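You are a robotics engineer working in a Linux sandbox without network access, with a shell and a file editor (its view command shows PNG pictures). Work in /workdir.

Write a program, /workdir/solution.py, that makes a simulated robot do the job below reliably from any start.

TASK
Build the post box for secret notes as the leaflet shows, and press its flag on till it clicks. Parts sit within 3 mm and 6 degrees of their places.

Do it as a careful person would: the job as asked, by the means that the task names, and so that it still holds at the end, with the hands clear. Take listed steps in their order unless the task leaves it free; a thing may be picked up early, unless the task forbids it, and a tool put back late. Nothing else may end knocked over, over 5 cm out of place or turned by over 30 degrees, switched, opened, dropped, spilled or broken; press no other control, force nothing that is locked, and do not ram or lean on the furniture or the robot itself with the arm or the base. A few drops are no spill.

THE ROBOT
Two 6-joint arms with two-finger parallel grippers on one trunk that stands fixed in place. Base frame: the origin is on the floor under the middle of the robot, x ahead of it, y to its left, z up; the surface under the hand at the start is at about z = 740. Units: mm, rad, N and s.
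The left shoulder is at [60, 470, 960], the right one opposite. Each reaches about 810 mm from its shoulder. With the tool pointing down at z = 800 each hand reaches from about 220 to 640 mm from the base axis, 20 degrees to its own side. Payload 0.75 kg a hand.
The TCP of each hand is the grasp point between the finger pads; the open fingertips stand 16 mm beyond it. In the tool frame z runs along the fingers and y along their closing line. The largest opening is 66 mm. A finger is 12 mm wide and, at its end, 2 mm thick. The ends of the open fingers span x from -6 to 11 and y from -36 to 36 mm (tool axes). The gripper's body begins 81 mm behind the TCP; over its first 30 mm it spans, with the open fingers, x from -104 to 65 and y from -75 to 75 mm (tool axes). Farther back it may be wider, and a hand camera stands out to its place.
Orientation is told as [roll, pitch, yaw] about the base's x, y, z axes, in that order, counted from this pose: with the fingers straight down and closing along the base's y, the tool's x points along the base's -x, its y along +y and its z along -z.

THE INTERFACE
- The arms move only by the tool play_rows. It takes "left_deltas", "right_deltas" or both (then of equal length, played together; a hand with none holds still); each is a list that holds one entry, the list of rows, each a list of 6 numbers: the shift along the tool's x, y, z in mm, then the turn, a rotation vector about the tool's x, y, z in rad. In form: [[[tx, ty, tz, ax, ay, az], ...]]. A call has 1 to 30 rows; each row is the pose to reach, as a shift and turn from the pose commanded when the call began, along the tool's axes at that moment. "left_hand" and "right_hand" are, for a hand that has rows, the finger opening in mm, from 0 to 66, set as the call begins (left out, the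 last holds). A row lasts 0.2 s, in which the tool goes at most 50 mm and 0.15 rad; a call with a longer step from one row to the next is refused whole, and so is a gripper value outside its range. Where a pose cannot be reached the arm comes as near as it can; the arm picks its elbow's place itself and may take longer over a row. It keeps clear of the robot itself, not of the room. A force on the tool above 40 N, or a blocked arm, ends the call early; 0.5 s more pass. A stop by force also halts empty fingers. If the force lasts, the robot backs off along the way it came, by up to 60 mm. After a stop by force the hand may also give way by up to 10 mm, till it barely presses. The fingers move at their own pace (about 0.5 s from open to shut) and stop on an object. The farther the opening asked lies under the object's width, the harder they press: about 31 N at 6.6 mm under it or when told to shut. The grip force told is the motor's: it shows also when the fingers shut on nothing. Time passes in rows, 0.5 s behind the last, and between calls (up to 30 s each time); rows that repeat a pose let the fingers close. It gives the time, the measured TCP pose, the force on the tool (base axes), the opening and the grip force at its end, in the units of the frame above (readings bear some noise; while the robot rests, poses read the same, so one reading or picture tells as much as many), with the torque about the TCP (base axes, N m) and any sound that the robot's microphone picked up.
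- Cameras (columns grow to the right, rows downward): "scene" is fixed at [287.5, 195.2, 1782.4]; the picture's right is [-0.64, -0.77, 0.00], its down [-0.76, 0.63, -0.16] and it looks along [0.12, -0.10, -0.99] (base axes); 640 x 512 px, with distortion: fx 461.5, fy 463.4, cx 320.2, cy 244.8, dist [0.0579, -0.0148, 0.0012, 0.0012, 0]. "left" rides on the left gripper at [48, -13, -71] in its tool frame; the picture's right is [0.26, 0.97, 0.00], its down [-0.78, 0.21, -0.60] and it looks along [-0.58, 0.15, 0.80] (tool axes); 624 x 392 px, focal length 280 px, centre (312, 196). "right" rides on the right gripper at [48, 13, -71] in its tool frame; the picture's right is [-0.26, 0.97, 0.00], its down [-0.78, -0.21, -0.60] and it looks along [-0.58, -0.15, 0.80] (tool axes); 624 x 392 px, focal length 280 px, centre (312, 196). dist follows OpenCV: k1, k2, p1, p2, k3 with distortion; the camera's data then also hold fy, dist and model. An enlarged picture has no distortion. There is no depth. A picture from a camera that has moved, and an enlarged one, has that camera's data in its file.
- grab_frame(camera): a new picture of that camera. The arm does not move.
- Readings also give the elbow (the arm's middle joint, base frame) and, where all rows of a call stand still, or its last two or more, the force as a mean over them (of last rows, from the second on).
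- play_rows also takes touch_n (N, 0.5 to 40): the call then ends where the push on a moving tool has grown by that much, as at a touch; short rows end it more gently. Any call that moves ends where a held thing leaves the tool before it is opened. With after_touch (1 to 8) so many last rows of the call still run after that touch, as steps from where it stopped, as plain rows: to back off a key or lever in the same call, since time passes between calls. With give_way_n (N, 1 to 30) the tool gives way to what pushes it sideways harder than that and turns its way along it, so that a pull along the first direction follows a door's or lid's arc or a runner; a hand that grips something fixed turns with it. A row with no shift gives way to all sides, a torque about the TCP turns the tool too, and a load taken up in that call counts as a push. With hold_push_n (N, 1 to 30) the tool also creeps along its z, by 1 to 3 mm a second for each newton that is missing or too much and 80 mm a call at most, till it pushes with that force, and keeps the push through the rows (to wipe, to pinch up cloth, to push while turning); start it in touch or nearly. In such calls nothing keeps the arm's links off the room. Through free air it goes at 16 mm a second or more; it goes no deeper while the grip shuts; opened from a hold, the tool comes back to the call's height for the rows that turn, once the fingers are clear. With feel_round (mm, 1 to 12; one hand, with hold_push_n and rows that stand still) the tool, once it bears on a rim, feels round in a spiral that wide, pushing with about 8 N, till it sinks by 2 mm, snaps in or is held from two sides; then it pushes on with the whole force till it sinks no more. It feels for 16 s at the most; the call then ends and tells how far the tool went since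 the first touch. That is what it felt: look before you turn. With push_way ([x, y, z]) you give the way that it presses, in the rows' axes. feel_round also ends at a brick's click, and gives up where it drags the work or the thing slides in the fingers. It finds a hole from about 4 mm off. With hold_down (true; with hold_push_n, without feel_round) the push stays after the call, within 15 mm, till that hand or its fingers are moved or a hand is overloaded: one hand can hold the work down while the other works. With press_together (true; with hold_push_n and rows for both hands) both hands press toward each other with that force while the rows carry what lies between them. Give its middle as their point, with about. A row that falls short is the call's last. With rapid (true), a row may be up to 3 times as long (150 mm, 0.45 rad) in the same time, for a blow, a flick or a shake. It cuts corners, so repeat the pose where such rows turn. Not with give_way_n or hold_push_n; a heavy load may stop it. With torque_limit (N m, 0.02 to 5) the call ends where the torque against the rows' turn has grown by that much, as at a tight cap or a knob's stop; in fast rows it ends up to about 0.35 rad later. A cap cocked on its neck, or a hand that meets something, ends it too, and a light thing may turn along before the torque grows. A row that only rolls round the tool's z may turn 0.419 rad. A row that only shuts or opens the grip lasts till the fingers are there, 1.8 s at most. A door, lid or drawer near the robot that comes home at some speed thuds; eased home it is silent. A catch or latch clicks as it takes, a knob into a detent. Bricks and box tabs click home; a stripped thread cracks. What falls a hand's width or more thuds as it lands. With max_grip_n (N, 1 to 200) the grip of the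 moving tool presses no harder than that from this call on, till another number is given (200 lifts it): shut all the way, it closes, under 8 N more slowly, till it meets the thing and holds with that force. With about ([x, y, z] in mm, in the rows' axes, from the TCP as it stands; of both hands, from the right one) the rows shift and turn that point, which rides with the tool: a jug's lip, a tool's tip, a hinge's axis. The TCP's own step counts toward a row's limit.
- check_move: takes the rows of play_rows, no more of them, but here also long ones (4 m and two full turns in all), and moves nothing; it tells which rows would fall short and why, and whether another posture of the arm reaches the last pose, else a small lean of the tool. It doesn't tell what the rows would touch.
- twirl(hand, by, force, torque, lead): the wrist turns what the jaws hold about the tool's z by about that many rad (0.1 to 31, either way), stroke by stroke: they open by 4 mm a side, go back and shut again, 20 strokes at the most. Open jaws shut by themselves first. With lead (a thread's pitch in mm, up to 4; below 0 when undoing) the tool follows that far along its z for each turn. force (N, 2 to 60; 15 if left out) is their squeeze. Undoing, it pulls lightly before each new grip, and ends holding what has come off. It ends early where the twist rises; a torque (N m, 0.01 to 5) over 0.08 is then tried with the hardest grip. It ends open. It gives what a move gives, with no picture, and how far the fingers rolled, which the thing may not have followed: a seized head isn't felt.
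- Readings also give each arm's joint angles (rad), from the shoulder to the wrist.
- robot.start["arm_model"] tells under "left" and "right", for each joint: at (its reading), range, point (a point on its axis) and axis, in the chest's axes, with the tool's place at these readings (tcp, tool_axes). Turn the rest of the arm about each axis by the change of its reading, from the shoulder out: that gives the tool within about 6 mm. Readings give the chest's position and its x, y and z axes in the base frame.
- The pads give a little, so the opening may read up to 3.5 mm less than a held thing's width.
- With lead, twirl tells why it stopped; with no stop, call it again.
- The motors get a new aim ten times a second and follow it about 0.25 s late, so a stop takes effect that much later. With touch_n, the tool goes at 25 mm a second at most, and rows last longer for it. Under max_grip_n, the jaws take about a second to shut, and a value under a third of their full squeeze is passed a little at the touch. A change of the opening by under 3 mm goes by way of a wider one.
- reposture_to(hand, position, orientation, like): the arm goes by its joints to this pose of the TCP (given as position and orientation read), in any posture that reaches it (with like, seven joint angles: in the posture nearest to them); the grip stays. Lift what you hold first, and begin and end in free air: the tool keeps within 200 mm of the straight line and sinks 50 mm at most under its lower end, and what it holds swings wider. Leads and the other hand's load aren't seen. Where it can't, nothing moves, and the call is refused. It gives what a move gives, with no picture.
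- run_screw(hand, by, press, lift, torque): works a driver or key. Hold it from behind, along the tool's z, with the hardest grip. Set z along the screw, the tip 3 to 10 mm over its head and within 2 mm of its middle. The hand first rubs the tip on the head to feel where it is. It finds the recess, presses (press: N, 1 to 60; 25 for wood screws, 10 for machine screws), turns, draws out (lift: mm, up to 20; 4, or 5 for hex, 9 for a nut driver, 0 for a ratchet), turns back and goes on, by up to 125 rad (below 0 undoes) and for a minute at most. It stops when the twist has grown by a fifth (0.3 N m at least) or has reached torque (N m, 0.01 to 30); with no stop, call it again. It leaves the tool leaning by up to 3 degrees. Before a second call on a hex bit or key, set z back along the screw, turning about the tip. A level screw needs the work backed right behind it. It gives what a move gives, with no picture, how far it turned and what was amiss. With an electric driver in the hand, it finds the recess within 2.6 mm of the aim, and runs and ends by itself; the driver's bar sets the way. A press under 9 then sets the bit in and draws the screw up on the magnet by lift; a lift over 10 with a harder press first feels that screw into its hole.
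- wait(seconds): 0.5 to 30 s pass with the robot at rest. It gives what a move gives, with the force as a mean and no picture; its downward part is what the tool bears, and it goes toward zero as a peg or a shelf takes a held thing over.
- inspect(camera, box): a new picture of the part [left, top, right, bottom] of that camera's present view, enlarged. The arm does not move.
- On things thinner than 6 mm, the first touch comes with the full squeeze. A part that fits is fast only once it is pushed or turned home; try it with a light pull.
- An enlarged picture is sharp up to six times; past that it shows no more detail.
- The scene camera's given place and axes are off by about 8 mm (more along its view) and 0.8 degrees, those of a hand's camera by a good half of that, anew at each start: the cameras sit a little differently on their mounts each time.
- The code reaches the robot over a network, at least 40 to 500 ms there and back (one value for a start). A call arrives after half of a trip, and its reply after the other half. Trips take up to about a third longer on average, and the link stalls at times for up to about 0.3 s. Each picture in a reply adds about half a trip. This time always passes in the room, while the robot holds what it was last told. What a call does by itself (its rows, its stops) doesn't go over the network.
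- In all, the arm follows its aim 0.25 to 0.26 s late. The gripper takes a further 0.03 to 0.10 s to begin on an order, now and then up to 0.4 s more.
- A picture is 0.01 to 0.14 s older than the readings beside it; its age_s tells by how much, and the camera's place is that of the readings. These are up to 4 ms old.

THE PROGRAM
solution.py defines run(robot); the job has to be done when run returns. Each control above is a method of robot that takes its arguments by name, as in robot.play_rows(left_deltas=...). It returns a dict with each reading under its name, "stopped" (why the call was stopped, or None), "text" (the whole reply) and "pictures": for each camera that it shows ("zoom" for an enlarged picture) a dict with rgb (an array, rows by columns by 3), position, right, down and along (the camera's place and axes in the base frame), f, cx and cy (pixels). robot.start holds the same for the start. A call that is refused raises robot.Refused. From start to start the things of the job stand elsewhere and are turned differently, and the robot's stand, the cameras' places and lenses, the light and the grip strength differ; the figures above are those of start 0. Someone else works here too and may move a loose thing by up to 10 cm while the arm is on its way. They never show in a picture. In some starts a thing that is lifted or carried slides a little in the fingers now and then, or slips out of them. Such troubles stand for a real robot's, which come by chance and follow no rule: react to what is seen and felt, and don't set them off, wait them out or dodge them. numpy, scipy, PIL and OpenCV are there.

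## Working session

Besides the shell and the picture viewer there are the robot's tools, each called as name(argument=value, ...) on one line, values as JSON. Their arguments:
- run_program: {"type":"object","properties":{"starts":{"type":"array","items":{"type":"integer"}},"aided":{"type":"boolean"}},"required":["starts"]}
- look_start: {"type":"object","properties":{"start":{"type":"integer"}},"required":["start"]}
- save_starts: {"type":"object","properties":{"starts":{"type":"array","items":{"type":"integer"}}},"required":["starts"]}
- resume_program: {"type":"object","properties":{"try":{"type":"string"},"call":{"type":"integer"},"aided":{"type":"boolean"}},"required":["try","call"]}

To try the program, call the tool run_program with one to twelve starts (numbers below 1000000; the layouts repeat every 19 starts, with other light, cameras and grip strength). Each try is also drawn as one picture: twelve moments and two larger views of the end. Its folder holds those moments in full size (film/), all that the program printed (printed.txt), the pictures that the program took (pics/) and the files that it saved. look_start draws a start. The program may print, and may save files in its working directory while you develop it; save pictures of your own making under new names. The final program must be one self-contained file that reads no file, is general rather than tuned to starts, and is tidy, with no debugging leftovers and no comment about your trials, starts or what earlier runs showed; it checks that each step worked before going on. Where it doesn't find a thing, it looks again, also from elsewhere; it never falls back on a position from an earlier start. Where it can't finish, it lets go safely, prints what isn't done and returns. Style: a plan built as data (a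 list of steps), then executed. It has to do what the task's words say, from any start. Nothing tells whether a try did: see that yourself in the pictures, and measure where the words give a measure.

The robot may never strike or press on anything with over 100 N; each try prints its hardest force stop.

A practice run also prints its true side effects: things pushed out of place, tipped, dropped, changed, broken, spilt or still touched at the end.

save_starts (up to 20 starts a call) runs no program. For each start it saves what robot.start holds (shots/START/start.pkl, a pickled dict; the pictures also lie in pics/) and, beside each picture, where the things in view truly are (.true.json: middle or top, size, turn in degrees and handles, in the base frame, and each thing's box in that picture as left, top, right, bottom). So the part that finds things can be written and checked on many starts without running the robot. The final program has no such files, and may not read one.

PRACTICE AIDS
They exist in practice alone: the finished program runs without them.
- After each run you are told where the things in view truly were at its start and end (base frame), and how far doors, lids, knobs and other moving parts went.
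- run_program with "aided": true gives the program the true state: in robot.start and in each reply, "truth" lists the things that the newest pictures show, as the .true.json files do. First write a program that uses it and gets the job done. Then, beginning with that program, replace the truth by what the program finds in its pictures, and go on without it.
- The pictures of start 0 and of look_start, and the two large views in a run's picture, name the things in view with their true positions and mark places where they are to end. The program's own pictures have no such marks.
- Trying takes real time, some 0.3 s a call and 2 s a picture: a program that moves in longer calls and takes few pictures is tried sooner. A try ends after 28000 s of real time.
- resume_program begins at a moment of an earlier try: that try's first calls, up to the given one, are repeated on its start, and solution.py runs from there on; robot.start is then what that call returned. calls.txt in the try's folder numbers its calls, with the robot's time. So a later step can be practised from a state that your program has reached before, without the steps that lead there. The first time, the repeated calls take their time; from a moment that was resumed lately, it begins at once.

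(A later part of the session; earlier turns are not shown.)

View /workdir/dev/m0.png

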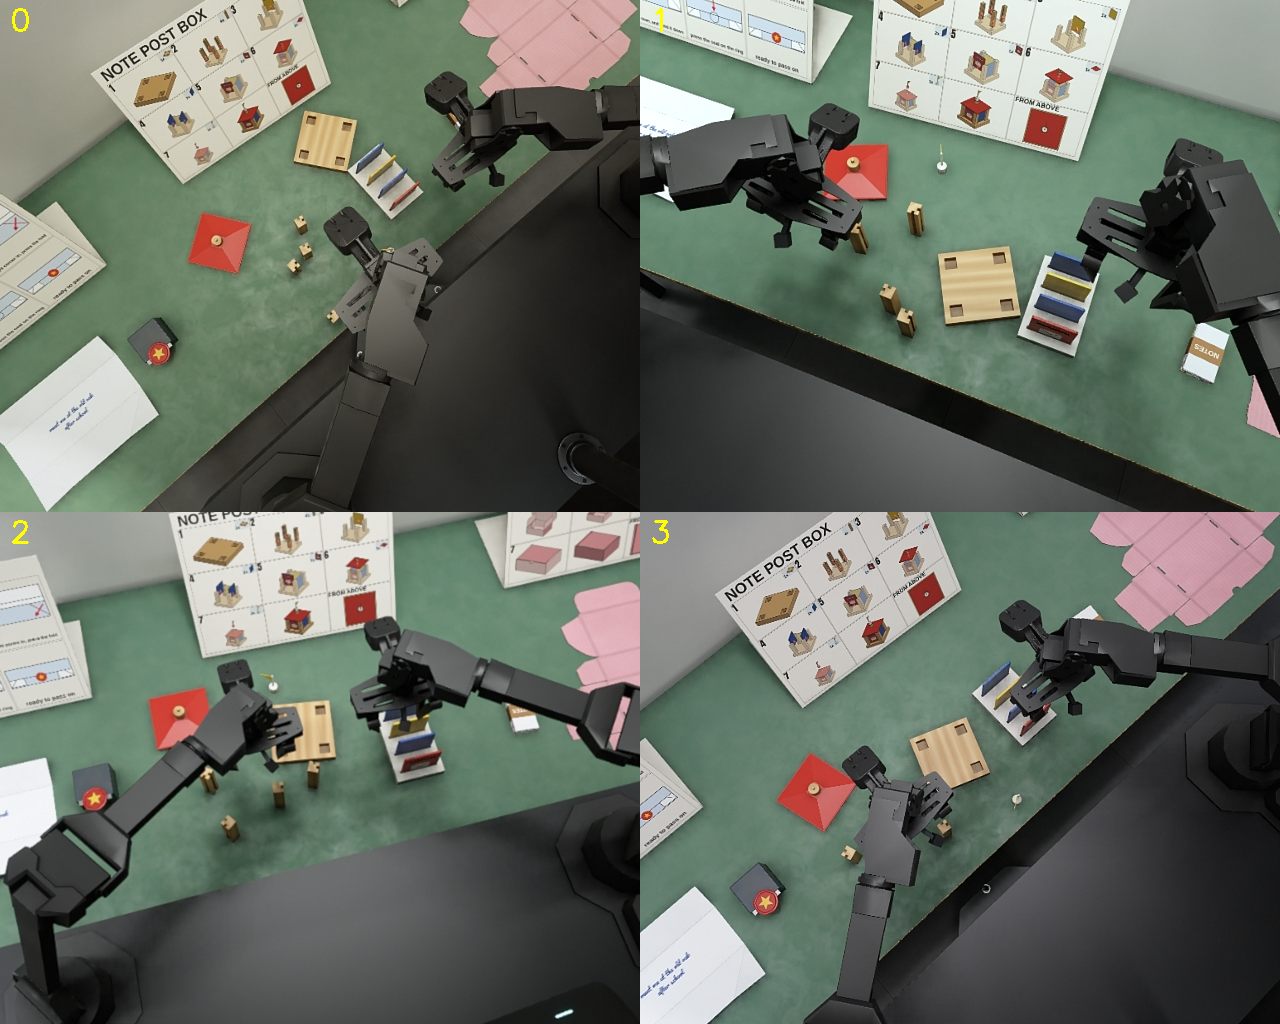

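View /workdir/dev/m1.png

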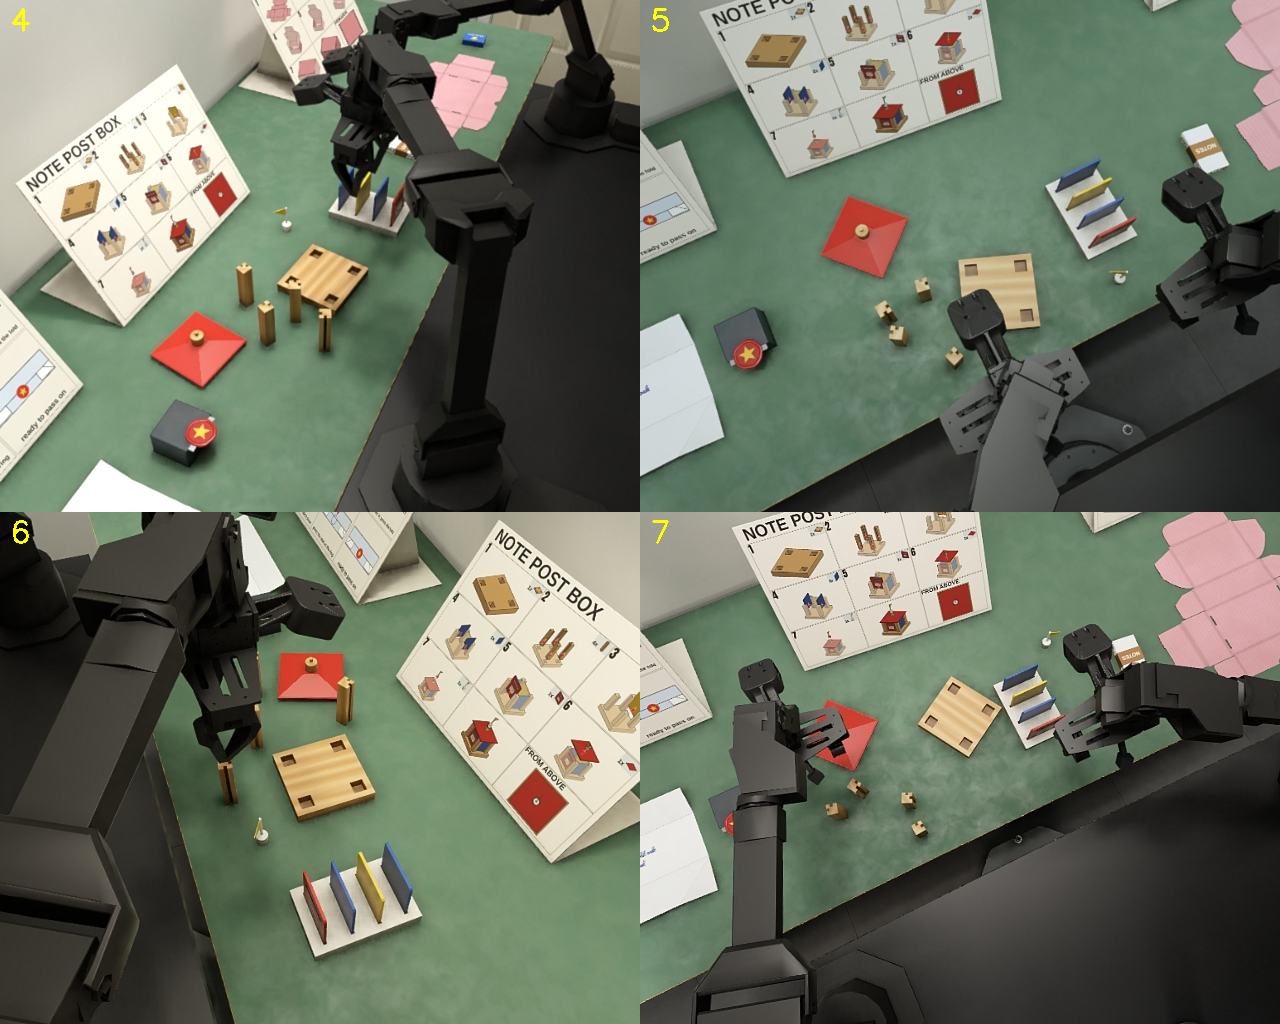

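View /workdir/dev/m2.png

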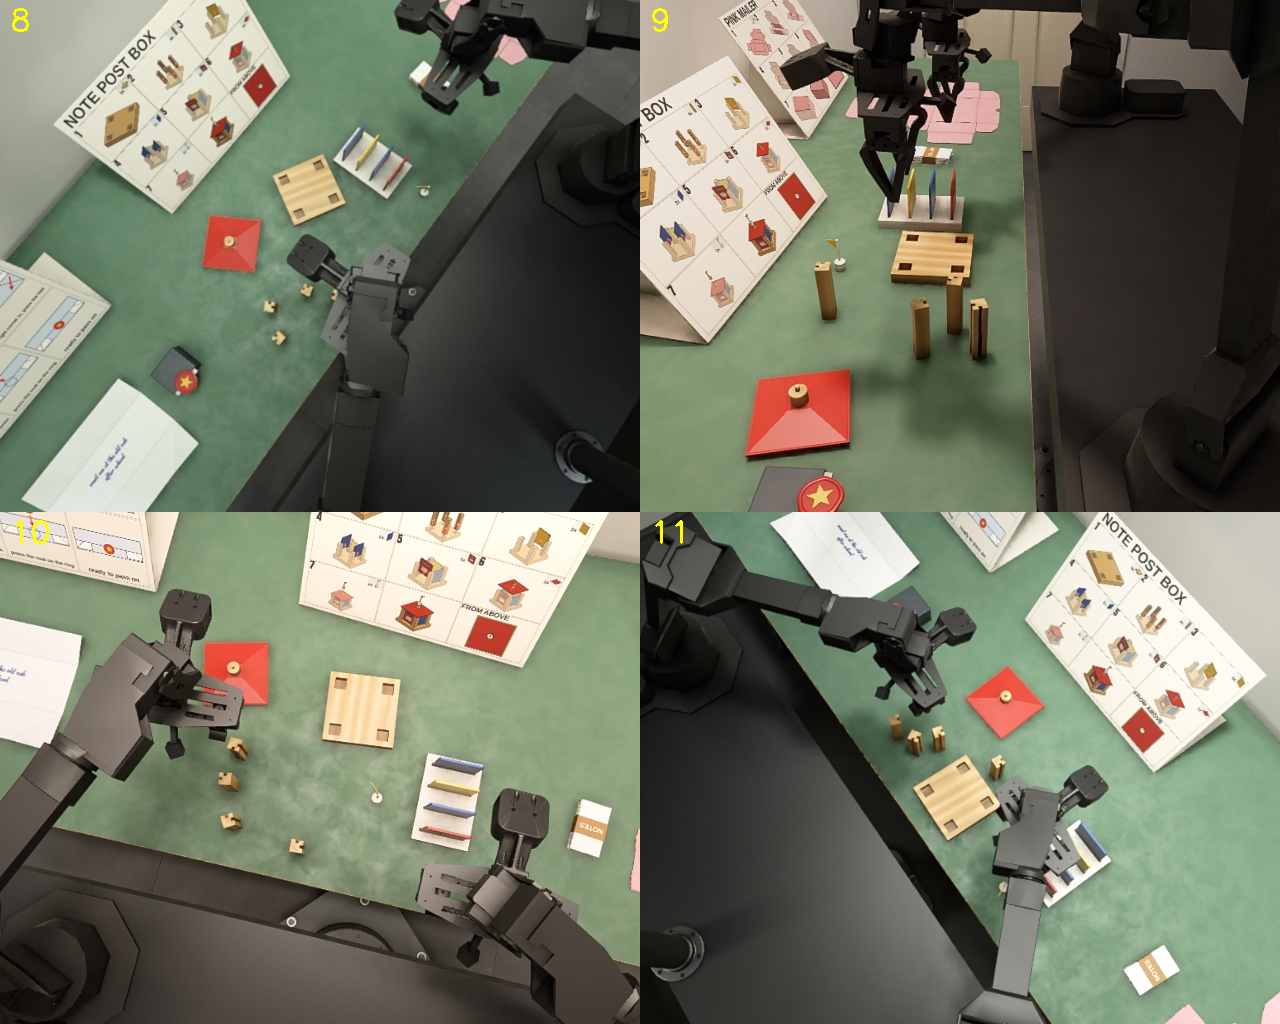

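```bash
cd /workdir; cat > solution.py <<'E'
import numpy as np, pickle
def run(robot):
    print(robot.start.keys())
    print(robot.start.get('truth'))
    print([m for m in dir(robot) if not m.startswith('_')])
    boxes=[[400,20,640,350],[440,40,540,120],[490,100,590,180],[560,160,640,230],[420,95,500,160],[470,150,550,215],[530,215,610,280],[390,145,470,205],[440,195,520,260],[490,255,570,325],
      [265,130,360,200],[265,215,385,310],[285,335,425,450],[240,295,285,340],[205,240,250,295],[325,160,370,220]]
    for b in boxes:
        r=robot.inspect(camera='scene',box=b)
        p=r['pictures']['zoom']
        print(b,p['rgb'].shape,{k:v for k,v in p.items() if k!='rgb'})
    print(r['text'])
E
```

```text
(no output)
```

run_program(starts=[6], aided=true)

```text
start 6: the program ran to its end; ended at 3 s after 16 calls; force stops 0; side effects: none; picture: runs/003_start6/film.png
truly, at the start (base frame, mm): post box base middle [423.0, 9.0, 750.0], turned 179.0 degrees; grooved post middle [280.0, 26.0, 785.0], turned -100.0 degrees; grooved post middle [384.0, 227.0, 785.0], turned -19.0 degrees; grooved post middle [504.0, 114.0, 785.0], turned -60.0 degrees; grooved post middle [349.0, 117.0, 785.0], turned 174.0 degrees; slotted wall middle [328.0, -205.0, 783.0], turned -90.0 degrees; plywood wall middle [404.0, -205.0, 783.0], turned -90.0 degrees; plywood wall middle [366.0, -205.0, 783.0], turned -90.0 degrees; plywood wall middle [442.0, -205.0, 783.0], turned -90.0 degrees; post box roof middle [488.0, 228.0, 765.0], turned 158.0 degrees; flag middle [297.0, -68.0, 769.0], turned 143.0 degrees; stick-on wax seal middle [412.0, 405.0, 787.0], turned -90.0 degrees
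truly, at the end (base frame, mm): post box base middle [423.0, 9.0, 750.0], turned 179.0 degrees; grooved post middle [280.0, 26.0, 785.0], turned -100.0 degrees; grooved post middle [384.0, 227.0, 785.0], turned -19.0 degrees; grooved post middle [504.0, 114.0, 785.0], turned -60.0 degrees; grooved post middle [349.0, 117.0, 785.0], turned 174.0 degrees; slotted wall middle [328.0, -205.0, 783.0], turned -90.0 degrees; plywood wall middle [404.0, -205.0, 783.0], turned -90.0 degrees; plywood wall middle [366.0, -205.0, 783.0], turned -90.0 degrees; plywood wall middle [442.0, -205.0, 783.0], turned -90.0 degrees; post box roof middle [488.0, 228.0, 765.0], turned 158.0 degrees; flag middle [297.0, -68.0, 769.0], turned 143.0 degrees; stick-on wax seal middle [412.0, 405.0, 787.0], turned -90.0 degrees
5.5, 'age_s': 0.051}
[390, 145, 470, 205] (512, 640, 3) {'position': array([ 211.7, -511.5, 1494.4]), 'right': array([ 0.9329, -0.3601,  0.    ]), 'down': array([-0.2786, -0.7218, -0.6335]), 'along': array([ 0.2281,  0.591 , -0.7737]), 'f': 4865.5, 'cx': -559.8, 'cy': 813.9, 'age_s': 0.028}
[440, 195, 520, 260] (512, 640, 3) {'position': array([ 211.7, -511.5, 1494.4]), 'right': array([ 0.9329, -0.3601,  0.    ]), 'down': array([-0.2786, -0.7218, -0.6335]), 'along': array([ 0.2281,  0.591 , -0.7737]), 'f': 4792.2, 'cx': -938.8, 'cy': 392.2, 'age_s': 0.051}
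[490, 255, 570, 325] (512, 640, 3) {'position': array([ 211.7, -511.5, 1494.4]), 'right': array([ 0.9329, -0.3601,  0.    ]), 'down': array([-0.2786, -0.7218, -0.6335]), 'along': array([ 0.2281,  0.591 , -0.7737]), 'f': 4461.7, 'cx': -1213.4, 'cy': -73.1, 'age_s': 0.052}
[265, 130, 360, 200] (512, 640, 3) {'position': array([ 211.7, -511.5, 1494.4]), 'right': array([ 0.9329, -0.3601,  0.    ]), 'down': array([-0.2786, -0.7218, -0.6335]), 'along': array([ 0.2281,  0.591 , -0.7737]), 'f': 4075.0, 'cx': 371.9, 'cy': 790.5, 'age_s': 0.052}
[265, 215, 385, 310] (512, 640, 3) {'position': array([ 211.7, -511.5, 1494.4]), 'right': array([ 0.9329, -0.3601,  0.    ]), 'down': array([-0.2786, -0.7218, -0.6335]), 'along': array([ 0.2281,  0.591 , -0.7737]), 'f': 3228.0, 'cx': 294.5, 'cy': 162.1, 'age_s': 0.029}
[285, 335, 425, 450] (512, 640, 3) {'position': array([ 211.7, -511.5, 1494.4]), 'right': array([ 0.9329, -0.3601,  0.    ]), 'down': array([-0.2786, -0.7218, -0.6335]), 'along': array([ 0.2281,  0.591 , -0.7737]), 'f': 2732.9, 'cx': 163.7, 'cy': -404.3, 'age_s': 0.04}
[240, 295, 285, 340] (512, 640, 3) {'position': array([ 211.7, -511.5, 1494.4]), 'right': array([ 0.9329, -0.3601,  0.    ]), 'down': array([-0.2786, -0.7218, -0.6335]), 'along': array([ 0.2281,  0.591 , -0.7737]), 'f': 6935.8, 'cx': 980.9, 'cy': -572.7, 'age_s': 0.04}
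[205, 240, 250, 295] (512, 640, 3) {'position': array([ 211.7, -511.5, 1494.4]), 'right': array([ 0.9329, -0.3601,  0.    ]), 'down': array([-0.2786, -0.7218, -0.6335]), 'along': array([ 0.2281,  0.591 , -0.7737]), 'f': 5659.5, 'cx': 1186.4, 'cy': 44.7, 'age_s': 0.041}
[325, 160, 370, 220] (512, 640, 3) {'position': array([ 211.7, -511.5, 1494.4]), 'right': array([ 0.9329, -0.3601,  0.    ]), 'down': array([-0.2786, -0.7218, -0.6335]), 'along': array([ 0.2281,  0.591 , -0.7737]), 'f': 5182.6, 'cx': 86.1, 'cy': 723.3, 'age_s': 0.051}
8.57 times; it has an f, cx and cy of its own
```

```bash
cd /workdir; ls runs/003_start6 runs/003_start6/pics; head -c 1500 runs/003_start6/printed.txt; echo; cat runs/003_start6/calls.txt | head; cat > dev/mont.py <<'E'
import sys,cv2,numpy as np
out=sys.argv[1]; n=int(sys.argv[2]); sc=float(sys.argv[3])
ims=[cv2.imread(f) for f in sys.argv[4:]]
names=[f.split('/')[-1] for f in sys.argv[4:]]
ims=[cv2.resize(i,None,fx=sc,fy=sc,interpolation=cv2.INTER_AREA if sc<1 else cv2.INTER_CUBIC) for i in ims]
h=max(i.shape[0] for i in ims); w=max(i.shape[1] for i in ims)
rows=(len(ims)+n-1)//n
M=np.zeros((rows*h,n*w,3),np.uint8)
for k,i in enumerate(ims):
    cv2.putText(i,names[k][:-4],(3,12),0,0.4,(0,255,255),1)
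    M[k//n*h:k//n*h+i.shape[0],k%n*w:k%n*w+i.shape[1]]=i
cv2.imwrite(out,M)
E
P=runs/003_start6/pics; L=($(ls $P/*zoom*.png)); python3 dev/mont.py dev/a.png 3 0.8 ${L[@]:1:9};  python3 dev/mont.py dev/b.png 3 0.8 ${L[@]:10:6}
```

```text
runs/003_start6:
calls.txt
film
film.png
pics
printed.txt
solution.py

runs/003_start6/pics:
000_left.json
000_left.png
000_right.json
000_right.png
000_scene.json
000_scene.png
001_zoom.json
001_zoom.png
002_zoom.json
002_zoom.png
003_zoom.json
003_zoom.png
004_zoom.json
004_zoom.png
005_zoom.json
005_zoom.png
006_zoom.json
006_zoom.png
007_zoom.json
007_zoom.png
008_zoom.json
008_zoom.png
009_zoom.json
009_zoom.png
010_zoom.json
010_zoom.png
011_zoom.json
011_zoom.png
012_zoom.json
012_zoom.png
013_zoom.json
013_zoom.png
014_zoom.json
014_zoom.png
015_zoom.json
015_zoom.png
016_zoom.json
016_zoom.png
dict_keys(['stopped', 'text', 'clock', 'left_position', 'left_orientation', 'left_contact_force', 'left_torque', 'left_gripper_width', 'left_grip_force', 'left_joint angles', 'left_elbow', 'right_position', 'right_orientation', 'right_contact_force', 'right_torque', 'right_gripper_width', 'right_grip_force', 'right_joint angles', 'right_elbow', 'chest position', 'chest axes', 'truth', 'pictures', 'arm_model'])
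[{'name': 'post box base', 'centre': [423.0, 9.0, 750.0], 'size': [124.0, 124.0, 20.0], 'yaw': 179.0, 'tilt': 0, 'foot_top_z': [740.0, 760.0]}, {'name': 'grooved post', 'centre': [280.0, 26.0, 785.0], 'size': [20.0, 20.0, 90.0], 'yaw': -100.0, 'tilt': 0, 'foot_top_z': [740.0, 830.0]}, {'name': 'grooved post', 'centre': [384.0, 227.0, 785.0], 'size': [20.0, 20.0, 90.0], 'yaw': -19.0, 'tilt': 0, 'foot_top_z': [740.0, 830.0]}, {'name': 'grooved post', 'centre': [504.0, 114.0, 785.0], 'size': [20.0, 20.0, 90.0], 'yaw': -60.0, 'tilt': 0, 'foot_top_z': [740.0, 830.0]}, {'name': 'grooved post', 'centre': [349.0, 117.0, 785.0], 'size': [20.0, 20.0, 90.0], 'yaw': 174.0, 'tilt': 0, 'foot_top_z': [740.0, 830.0]}, {'name': 'slotted wall', 'centre': [328.0, -205.0, 783.0], 'size': [73.0, 4.0, 75.0], 'yaw': -90.0, 'tilt': 0, 'foot_top_z': [746.0, 821.0]}, {'name': 'plywood wall', 'centre': [404.0, -205.0, 783.0], 'size': [73.0, 4.0, 75.0], 'yaw': -90.0, 'tilt': 0, 'foot_top_z': [746.0, 821.0]}, {'name': 'plywood wall', 'centre': [366.0, -205.0, 783.0], 'size': [73.0, 4.0, 75.0], 'yaw
1 0.1 s inspect
2 0.3 s inspect
3 0.5 s inspect
4 0.7 s inspect
5 0.9 s inspect
6 1.1 s inspect
7 1.3 s inspect
8 1.5 s inspect
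9 1.7 s inspect
10 1.9 s inspect
```

View /workdir/dev/a.png

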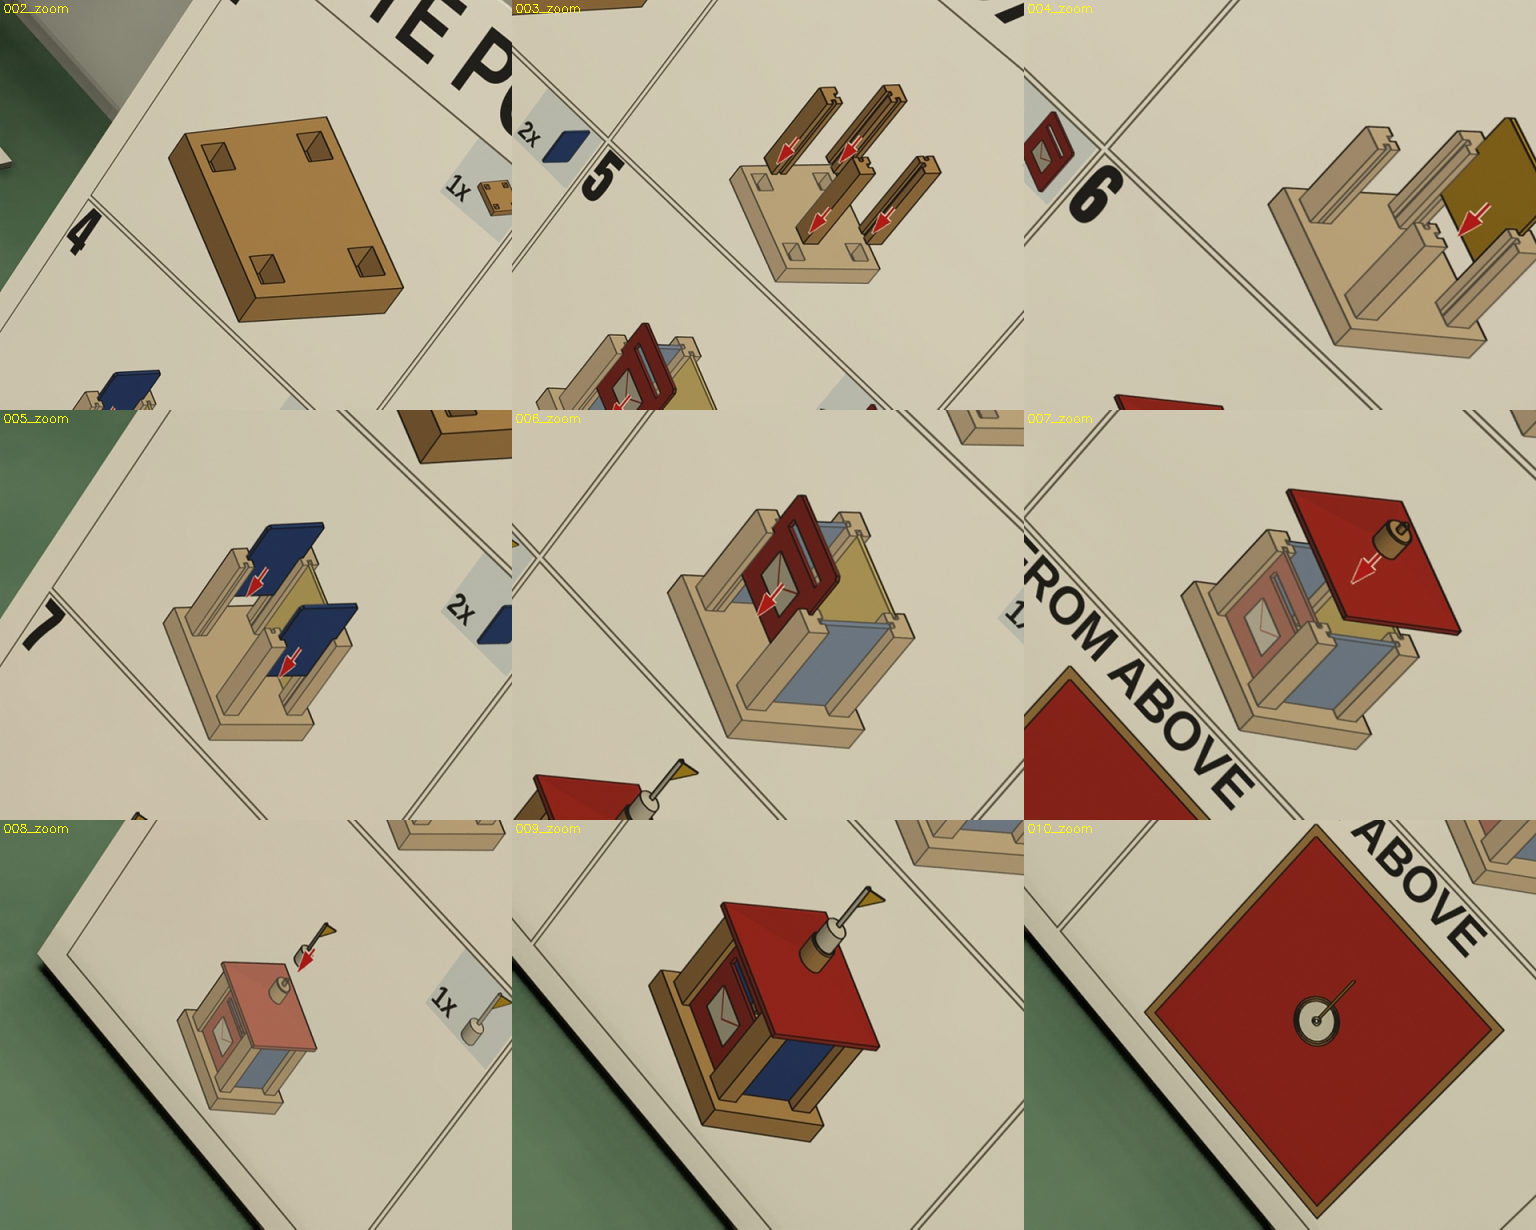

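View /workdir/dev/b.png

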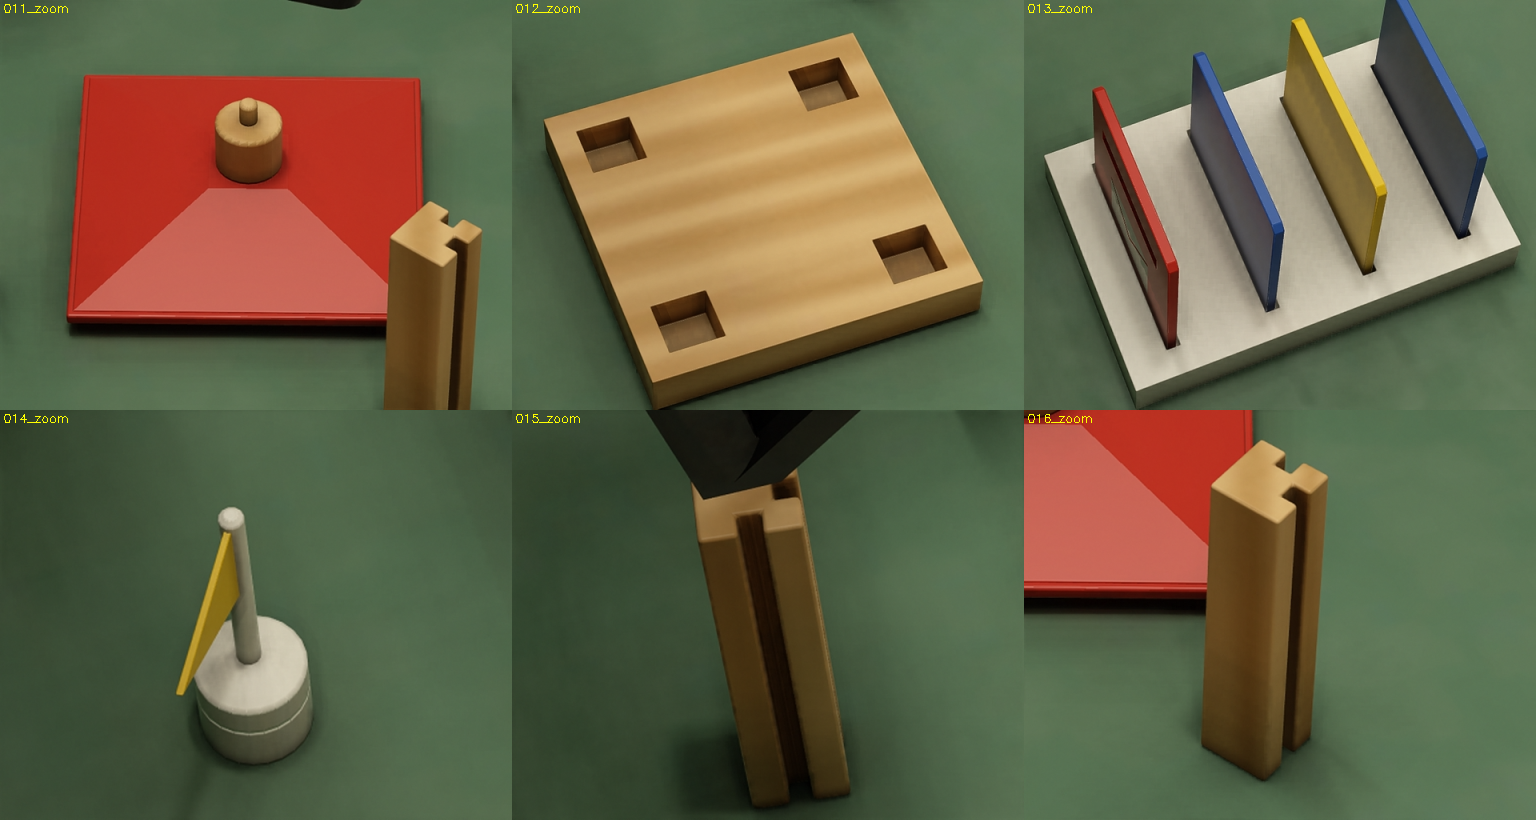

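```bash
cd /workdir; cat > solution.py <<'E'
import numpy as np, pickle, os, time, sys
from scipy.spatial.transform import Rotation as Rot
R0=np.diag([-1.,1,-1])
def pose(r,h):
    return np.array(r[h+'_position']), Rot.from_euler('xyz',r[h+'_orientation']).as_matrix()@R0
def run(robot):
    print(os.getcwd(), os.path.exists('/workdir/dev'), sys.version, os.cpu_count())
    r=robot.start
    h='right'
    p,R=pose(r,h)
    cp,cR=p.copy(),R0.copy()
    def go(tp,tR=R0,n=None,hold=0,**kw):
        nonlocal cp,cR,r
        d=cR.T@(tp-cp); w=Rot.from_matrix(cR.T@tR).as_rotvec()
        n=n or int(max(1,np.ceil(np.linalg.norm(d)/30),np.ceil(np.linalg.norm(w)/0.12)))
        rows=[list(np.r_[d,w]*(i+1)/n) for i in range(n)]
        rows+= [rows[-1]]*hold
        t=time.time()
        r=robot.play_rows(**{h+'_deltas':[rows]},**kw)
        cp,cR=np.array(tp,float),tR
        print('cmd',np.round(cp,1),'err',np.round(np.array(r[h+'_position'])-cp,1),r[h+'_orientation'],r[h+'_contact_force'],r['clock'],list(r['pictures']),round(time.time()-t,2))
    T=np.array([400,-30,900.])
    go(T); print(r['text'])
    go(T);go(T,hold=5)
    for ax in range(3):
        for s in [1,1,1,1,1,-1,-1,-1,-1,-1]:
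            T=T.copy();T[ax]+=s*1.0;go(T)
    print(robot.wait(seconds=2)['text'])
    print(robot.check_move(right_deltas=[[[-300,0,0,0,0,0]]])['text'])
    z=robot.inspect(camera='right',box=[156,0,468,196]); print(z['text'],{k:v for k,v in z['pictures']['zoom'].items() if k!='rgb'},z['pictures']['zoom']['rgb'].shape)
    z=robot.inspect(camera='right',box=[0,0,624,392]); print(z['text'],{k:v for k,v in z['pictures']['zoom'].items() if k!='rgb'},z['pictures']['zoom']['rgb'].shape)
    z=robot.grab_frame(camera='right'); print(z['text'])
    go(T,right_hand=20,hold=3)
    z=robot.grab_frame(camera='right')
    go(T,right_hand=0,hold=3)
    z=robot.grab_frame(camera='right')
E
```

```text
(no output)
```

run_program(starts=[6], aided=true)

```text
start 6: the program ran to its end; ended at 37 s after 42 calls; force stops 0; side effects: none; picture: runs/004_start6/film.png
truly, at the start (base frame, mm): post box base middle [423.0, 9.0, 750.0], turned 179.0 degrees; grooved post middle [280.0, 26.0, 785.0], turned -100.0 degrees; grooved post middle [384.0, 227.0, 785.0], turned -19.0 degrees; grooved post middle [504.0, 114.0, 785.0], turned -60.0 degrees; grooved post middle [349.0, 117.0, 785.0], turned 174.0 degrees; slotted wall middle [328.0, -205.0, 783.0], turned -90.0 degrees; plywood wall middle [404.0, -205.0, 783.0], turned -90.0 degrees; plywood wall middle [366.0, -205.0, 783.0], turned -90.0 degrees; plywood wall middle [442.0, -205.0, 783.0], turned -90.0 degrees; post box roof middle [488.0, 228.0, 765.0], turned 158.0 degrees; flag middle [297.0, -68.0, 769.0], turned 143.0 degrees; stick-on wax seal middle [412.0, 405.0, 787.0], turned -90.0 degrees
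truly, at the end (base frame, mm): post box base middle [423.0, 9.0, 750.0], turned 179.0 degrees; grooved post middle [280.0, 26.0, 785.0], turned -100.0 degrees; grooved post middle [384.0, 227.0, 785.0], turned -19.0 degrees; grooved post middle [504.0, 114.0, 785.0], turned -60.0 degrees; grooved post middle [349.0, 117.0, 785.0], turned 174.0 degrees; slotted wall middle [328.0, -205.0, 783.0], turned -90.0 degrees; plywood wall middle [404.0, -205.0, 783.0], turned -90.0 degrees; plywood wall middle [366.0, -205.0, 783.0], turned -90.0 degrees; plywood wall middle [442.0, -205.0, 783.0], turned -90.0 degrees; post box roof middle [488.0, 228.0, 765.0], turned 158.0 degrees; flag middle [297.0, -68.0, 769.0], turned 143.0 degrees; leaflet middle [745.0, -26.0, 873.0], turned -85.0 degrees; stick-on wax seal middle [412.0, 405.0, 787.0], turned -90.0 degrees
4 [] 0.77
cmd [400. -30. 903.] err [ -2.9  -3.3 -12.9] [-0.037, 0.03, 0.002] [-1.0, -1.7, -1.5] 24.3 [] 0.55
cmd [400. -30. 904.] err [ -3.1  -3.4 -13.9] [-0.037, 0.03, 0.002] [-2.1, -2.1, -1.8] 25.1 [] 0.46
cmd [400. -30. 905.] err [ -3.2  -3.3 -13.7] [-0.037, 0.03, 0.002] [-2.2, -2.4, -2.4] 25.9 [] 0.5
cmd [400. -30. 904.] err [ -3.2  -3.3 -12.4] [-0.037, 0.03, 0.002] [-2.1, -2.2, -1.7] 26.8 [] 0.38
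cmd [400. -30. 903.] err [ -3.1  -3.2 -11.2] [-0.037, 0.03, 0.002] [-0.8, -2.0, -1.3] 27.6 [] 0.41
cmd [400. -30. 902.] err [ -2.4  -2.7 -10.1] [-0.033, 0.026, 0.002] [0.8, 0.8, -0.8] 28.5 [] 0.45
cmd [400. -30. 901.] err [-1.8 -1.7 -9. ] [-0.028, 0.023, 0.002] [3.3, 3.9, 0.3] 29.4 [] 1.07
cmd [400. -30. 900.] err [-1.7 -1.8 -9.2] [-0.028, 0.023, 0.002] [4.6, 4.8, 0.1] 30.2 [] 0.71
clock: 32.8
left_position: [279.3, 76.1, 1062.1]
left_orientation: [0.017, 0.014, -0.005]
left_contact_force: [0.0, -0.6, 0.5]
left_mean force: [0.18, -0.56, 0.4]
left_torque: [0.02, 0.01, 0.05]
left_gripper_width: 66.1
left_grip_force: 0.1
left_joint angles: [1.061, 0.346, 0.0, 1.091, 0.003, 1.726, 1.056]
left_elbow: [139.5, 334.1, 1226.1]
right_position: [397.9, -31.8, 889.7]
right_orientation: [-0.028, 0.023, 0.002]
right_contact_force: [3.5, 4.9, 0.1]
right_mean force: [3.94, 5.11, 0.29]
right_torque: [-0.03, 0.02, 0.0]
right_gripper_width: 66.2
right_grip_force: 0.1
right_joint angles: [0.913, 0.833, 0.0, 0.833, 0.002, 1.513, 0.909]
right_elbow: [221.3, -261.8, 1116.5]
chest position: [-0.0, 0.2, 960.1]
chest axes: [[1.0, 0.0, 0.0], [0.0, 1.0, 0.0], [0.0, 0.0, 1.0]]
right hand would fall short: row 1 (row 1: the arm is stretched; short by 251.0 mm and 0.0 rad; no clear posture reaches the last pose from here)
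2.00 times; it has an f, cx and cy of its own {'position': array([351.3, -17.1, 961.6]), 'right': array([ 0.2522,  0.9672, -0.0318]), 'down': array([ 0.7902, -0.1868,  0.5838]), 'along': array([ 0.5586, -0.1723, -0.8113]), 'f': 560.8, 'cx': 312.0, 'cy': 392.0, 'age_s': 0.041} (392, 624, 3)
1.00 times; it has an f, cx and cy of its own {'position': array([351.3, -17.1, 961.6]), 'right': array([ 0.2522,  0.9672, -0.0319]), 'down': array([ 0.7902, -0.1868,  0.5838]), 'along': array([ 0.5586, -0.1723, -0.8113]), 'f': 280.4, 'cx': 312.0, 'cy': 196.0, 'age_s': 0.018} (392, 624, 3)
taken
cmd [400. -30. 900.] err [ -2.1  -1.9 -11.1] [-0.028, 0.023, 0.002] [3.1, 5.2, 0.3] 35.2 [] 1.06
cmd [400. -30. 900.] err [ -2.1  -2.  -11.6] [-0.026, 0.023, 0.002] [3.8, 6.5, 0.8] 37.0 [] 1.07
```

```bash
cd /workdir; cat runs/004*/printed.txt | cut -c1-260; ls runs/004*/pics | grep png | tail
```

```text
/workdir/runs/004_start6 True 3.13.15 (main, Aug  5 2026, 12:25:43) [GCC 15.3.0] 2
cmd [400. -30. 900.] err [-3.4 -1.9 -4.2] [-0.024, 0.021, 0.004] [-4.7, -6.1, -0.1] 2.2 [] 1.27
clock: 2.2
left_position: [279.2, 76.1, 1062.4]
left_orientation: [0.017, 0.012, -0.005]
left_contact_force: [-0.2, 0.5, -0.1]
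left_torque: [-0.02, -0.05, 0.04]
left_gripper_width: 66.1
left_grip_force: 0.0
left_joint angles: [1.061, 0.346, 0.0, 1.091, 0.003, 1.728, 1.056]
left_elbow: [139.5, 334.1, 1226.1]
right_position: [396.6, -31.9, 895.8]
right_orientation: [-0.024, 0.021, 0.004]
right_contact_force: [-4.7, -6.1, -0.1]
right_torque: [0.01, 0.01, -0.02]
right_gripper_width: 66.2
right_grip_force: 0.1
right_joint angles: [0.915, 0.82, 0.0, 0.836, 0.002, 1.518, 0.911]
right_elbow: [219.9, -266.0, 1120.9]
right joints allow a turn about the tool's z of: [2.094, -3.84]
chest position: [-0.0, 0.2, 960.1]
chest axes: [[1.0, 0.0, 0.0], [0.0, 1.0, 0.0], [0.0, 0.0, 1.0]]
cmd [400. -30. 900.] err [-2.9 -1.4 -4.3] [-0.024, 0.019, 0.004] [-3.9, -6.2, -0.5] 3.1 [] 0.41
cmd [400. -30. 900.] err [-2.7 -1.4 -4.4] [-0.023, 0.019, 0.002] [-3.5, -5.5, -0.3] 4.9 [] 0.9
cmd [401. -30. 900.] err [-3.6 -1.3 -4.3] [-0.024, 0.021, 0.004] [-4.8, -6.3, -0.8] 5.7 [] 0.35
cmd [402. -30. 900.] err [-4.4 -1.  -3.2] [-0.024, 0.021, 0.004] [-5.6, -6.5, -0.6] 6.6 [] 0.69
cmd [403. -30. 900.] err [-4.4 -0.2 -3. ] [-0.023, 0.019, 0.004] [-3.4, -5.2, -0.7] 7.5 [] 0.38
cmd [404. -30. 900.] err [-5.3 -0.3 -3. ] [-0.023, 0.019, 0.004] [-3.1, -3.3, 0.2] 8.3 [] 0.45
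cmd [405. -30. 900.] err [-5.2 -0.7 -2.9] [-0.023, 0.019, 0.004] [-4.7, -5.5, -1.3] 9.2 [] 0.36
cmd [404. -30. 900.] err [-3.9 -0.5 -2.9] [-0.021, 0.019, 0.003] [-1.6, -0.1, -0.5] 10.0 [] 0.36
cmd [403. -30. 900.] err [-2.7 -0.3 -3. ] [-0.021, 0.017, 0.004] [0.4, 0.3, 1.2] 10.9 [] 0.38
cmd [402. -30. 900.] err [-1.9 -0.5 -4.6] [-0.021, 0.017, 0.004] [2.8, 3.8, 0.8] 11.7 [] 0.7
cmd [401. -30. 900.] err [-1.  -0.6 -4.7] [-0.021, 0.017, 0.004] [2.7, 3.0, 1.1] 12.5 [] 0.43
cmd [400. -30. 900.] err [-0.4 -0.9 -6.6] [-0.023, 0.019, 0.004] [4.2, 3.6, 0.8] 13.4 [] 0.44
cmd [400. -29. 900.] err [-0.5 -1.9 -6.7] [-0.023, 0.019, 0.004] [1.6, 2.2, 0.1] 14.2 [] 0.53
cmd [400. -28. 900.] err [-0.6 -3.5 -5. ] [-0.026, 0.021, 0.004] [-4.1, -4.3, -0.8] 15.1 [] 0.41
cmd [400. -27. 900.] err [-0.2 -3.6 -4. ] [-0.022, 0.019, 0.003] [-4.9, -6.6, -1.7] 15.9 [] 0.36
cmd [400. -26. 900.] err [-0.2 -4.5 -3.8] [-0.022, 0.019, 0.002] [-1.4, -3.0, -0.6] 16.7 [] 0.4
cmd [400. -25. 900.] err [-0.3 -4.8 -2.5] [-0.021, 0.018, 0.002] [-4.8, -7.1, -1.1] 17.6 [] 0.98
cmd [400. -26. 900.] err [-0.2 -3.5 -2.5] [-0.021, 0.018, 0.002] [0.9, -0.1, -0.2] 18.4 [] 0.58
cmd [400. -27. 900.] err [ 0.  -2.3 -2.6] [-0.019, 0.016, 0.002] [2.4, 2.7, 1.9] 19.2 [] 0.6
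cmd [400. -28. 900.] err [-0.5 -2.  -4.3] [-0.021, 0.018, 0.002] [2.7, 3.7, 0.7] 20.1 [] 0.6
cmd [400. -29. 900.] err [-0.8 -1.3 -6.5] [-0.023, 0.019, 0.002] [2.9, 3.5, 0.1] 20.9 [] 0.63
cmd [400. -30. 900.] err [ -2.1  -1.8 -10.7] [-0.03, 0.024, 0.002] [4.2, 6.1, 0.6] 21.8 [] 0.63
cmd [400. -30. 901.] err [ -2.6  -2.9 -11.4] [-0.035, 0.028, 0.002] [-1.3, -1.6, -0.2] 22.6 [] 0.64
cmd [400. -30. 902.] err [ -2.6  -2.8 -12.2] [-0.033, 0.028, 0.002] [-0.2, -0.6, -1.6] 23.4 [] 0.77
cmd [400. -30. 903.] err [ -2.9  -3.3 -12.9] [-0.037, 0.03, 0.002] [-1.0, -1.7, -1.5] 24.3 [] 0.55
cmd [400. -30. 904.] err [ -3.1  -3.4 -13.9] [-0.037, 0.03, 0.002] [-2.1, -2.1, -1.8] 25.1 [] 0.46
cmd [400. -30. 905.] err [ -3.2  -3.3 -13.7] [-0.037, 0.03, 0.002] [-2.2, -2.4, -2.4] 25.9 [] 0.5
cmd [400. -30. 904.] err [ -3.2  -3.3 -12.4] [-0.037, 0.03, 0.002] [-2.1, -2.2, -1.7] 26.8 [] 0.38
cmd [400. -30. 903.] err [ -3.1  -3.2 -11.2] [-0.037, 0.03, 0.002] [-0.8, -2.0, -1.3] 27.6 [] 0.41
cmd [400. -30. 902.] err [ -2.4  -2.7 -10.1] [-0.033, 0.026, 0.002] [0.8, 0.8, -0.8] 28.5 [] 0.45
cmd [400. -30. 901.] err [-1.8 -1.7 -9. ] [-0.028, 0.023, 0.002] [3.3, 3.9, 0.3] 29.4 [] 1.07
cmd [400. -30. 900.] err [-1.7 -1.8 -9.2] [-0.028, 0.023, 0.002] [4.6, 4.8, 0.1] 30.2 [] 0.71
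clock: 32.8
left_position: [279.3, 76.1, 1062.1]
left_orientation: [0.017, 0.014, -0.005]
left_contact_force: [0.0, -0.6, 0.5]
left_mean force: [0.18, -0.56, 0.4]
left_torque: [0.02, 0.01, 0.05]
left_gripper_width: 66.1
left_grip_force: 0.1
left_joint angles: [1.061, 0.346, 0.0, 1.091, 0.003, 1.726, 1.056]
left_elbow: [139.5, 334.1, 1226.1]
right_position: [397.9, -31.8, 889.7]
right_orientation: [-0.028, 0.023, 0.002]
right_contact_force: [3.5, 4.9, 0.1]
right_mean force: [3.94, 5.11, 0.29]
right_torque: [-0.03, 0.02, 0.0]
right_gripper_width: 66.2
right_grip_force: 0.1
right_joint angles: [0.913, 0.833, 0.0, 0.833, 0.002, 1.513, 0.909]
right_elbow: [221.3, -261.8, 1116.5]
chest position: [-0.0, 0.2, 960.1]
chest axes: [[1.0, 0.0, 0.0], [0.0, 1.0, 0.0], [0.0, 0.0, 1.0]]
right hand would fall short: row 1 (row 1: the arm is stretched; short by 251.0 mm and 0.0 rad; no clear posture reaches the last pose from here)
2.00 times; it has an f, cx and cy of its own {'position': array([351.3, -17.1, 961.6]), 'right': array([ 0.2522,  0.9672, -0.0318]), 'down': array([ 0.7902, -0.1868,  0.5838]), 'along': array([ 0.5586, -0.1723, -0.8113]), 'f': 560.8, 'cx': 312.0, 'cy': 392.0,
1.00 times; it has an f, cx and cy of its own {'position': array([351.3, -17.1, 961.6]), 'right': array([ 0.2522,  0.9672, -0.0319]), 'down': array([ 0.7902, -0.1868,  0.5838]), 'along': array([ 0.5586, -0.1723, -0.8113]), 'f': 280.4, 'cx': 312.0, 'cy': 196.0,
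taken
cmd [400. -30. 900.] err [ -2.1  -1.9 -11.1] [-0.028, 0.023, 0.002] [3.1, 5.2, 0.3] 35.2 [] 1.06
cmd [400. -30. 900.] err [ -2.1  -2.  -11.6] [-0.026, 0.023, 0.002] [3.8, 6.5, 0.8] 37.0 [] 1.07
000_left.png
000_right.png
000_scene.png
041_zoom.png
042_zoom.png
043_right.png
046_right.png
048_right.png
```

```bash
cd /workdir; P=runs/004_start6/pics; python3 dev/mont.py dev/a.png 2 1 $P/042_zoom.png $P/043_right.png $P/046_right.png $P/048_right.png
```

```text
(no output)
```

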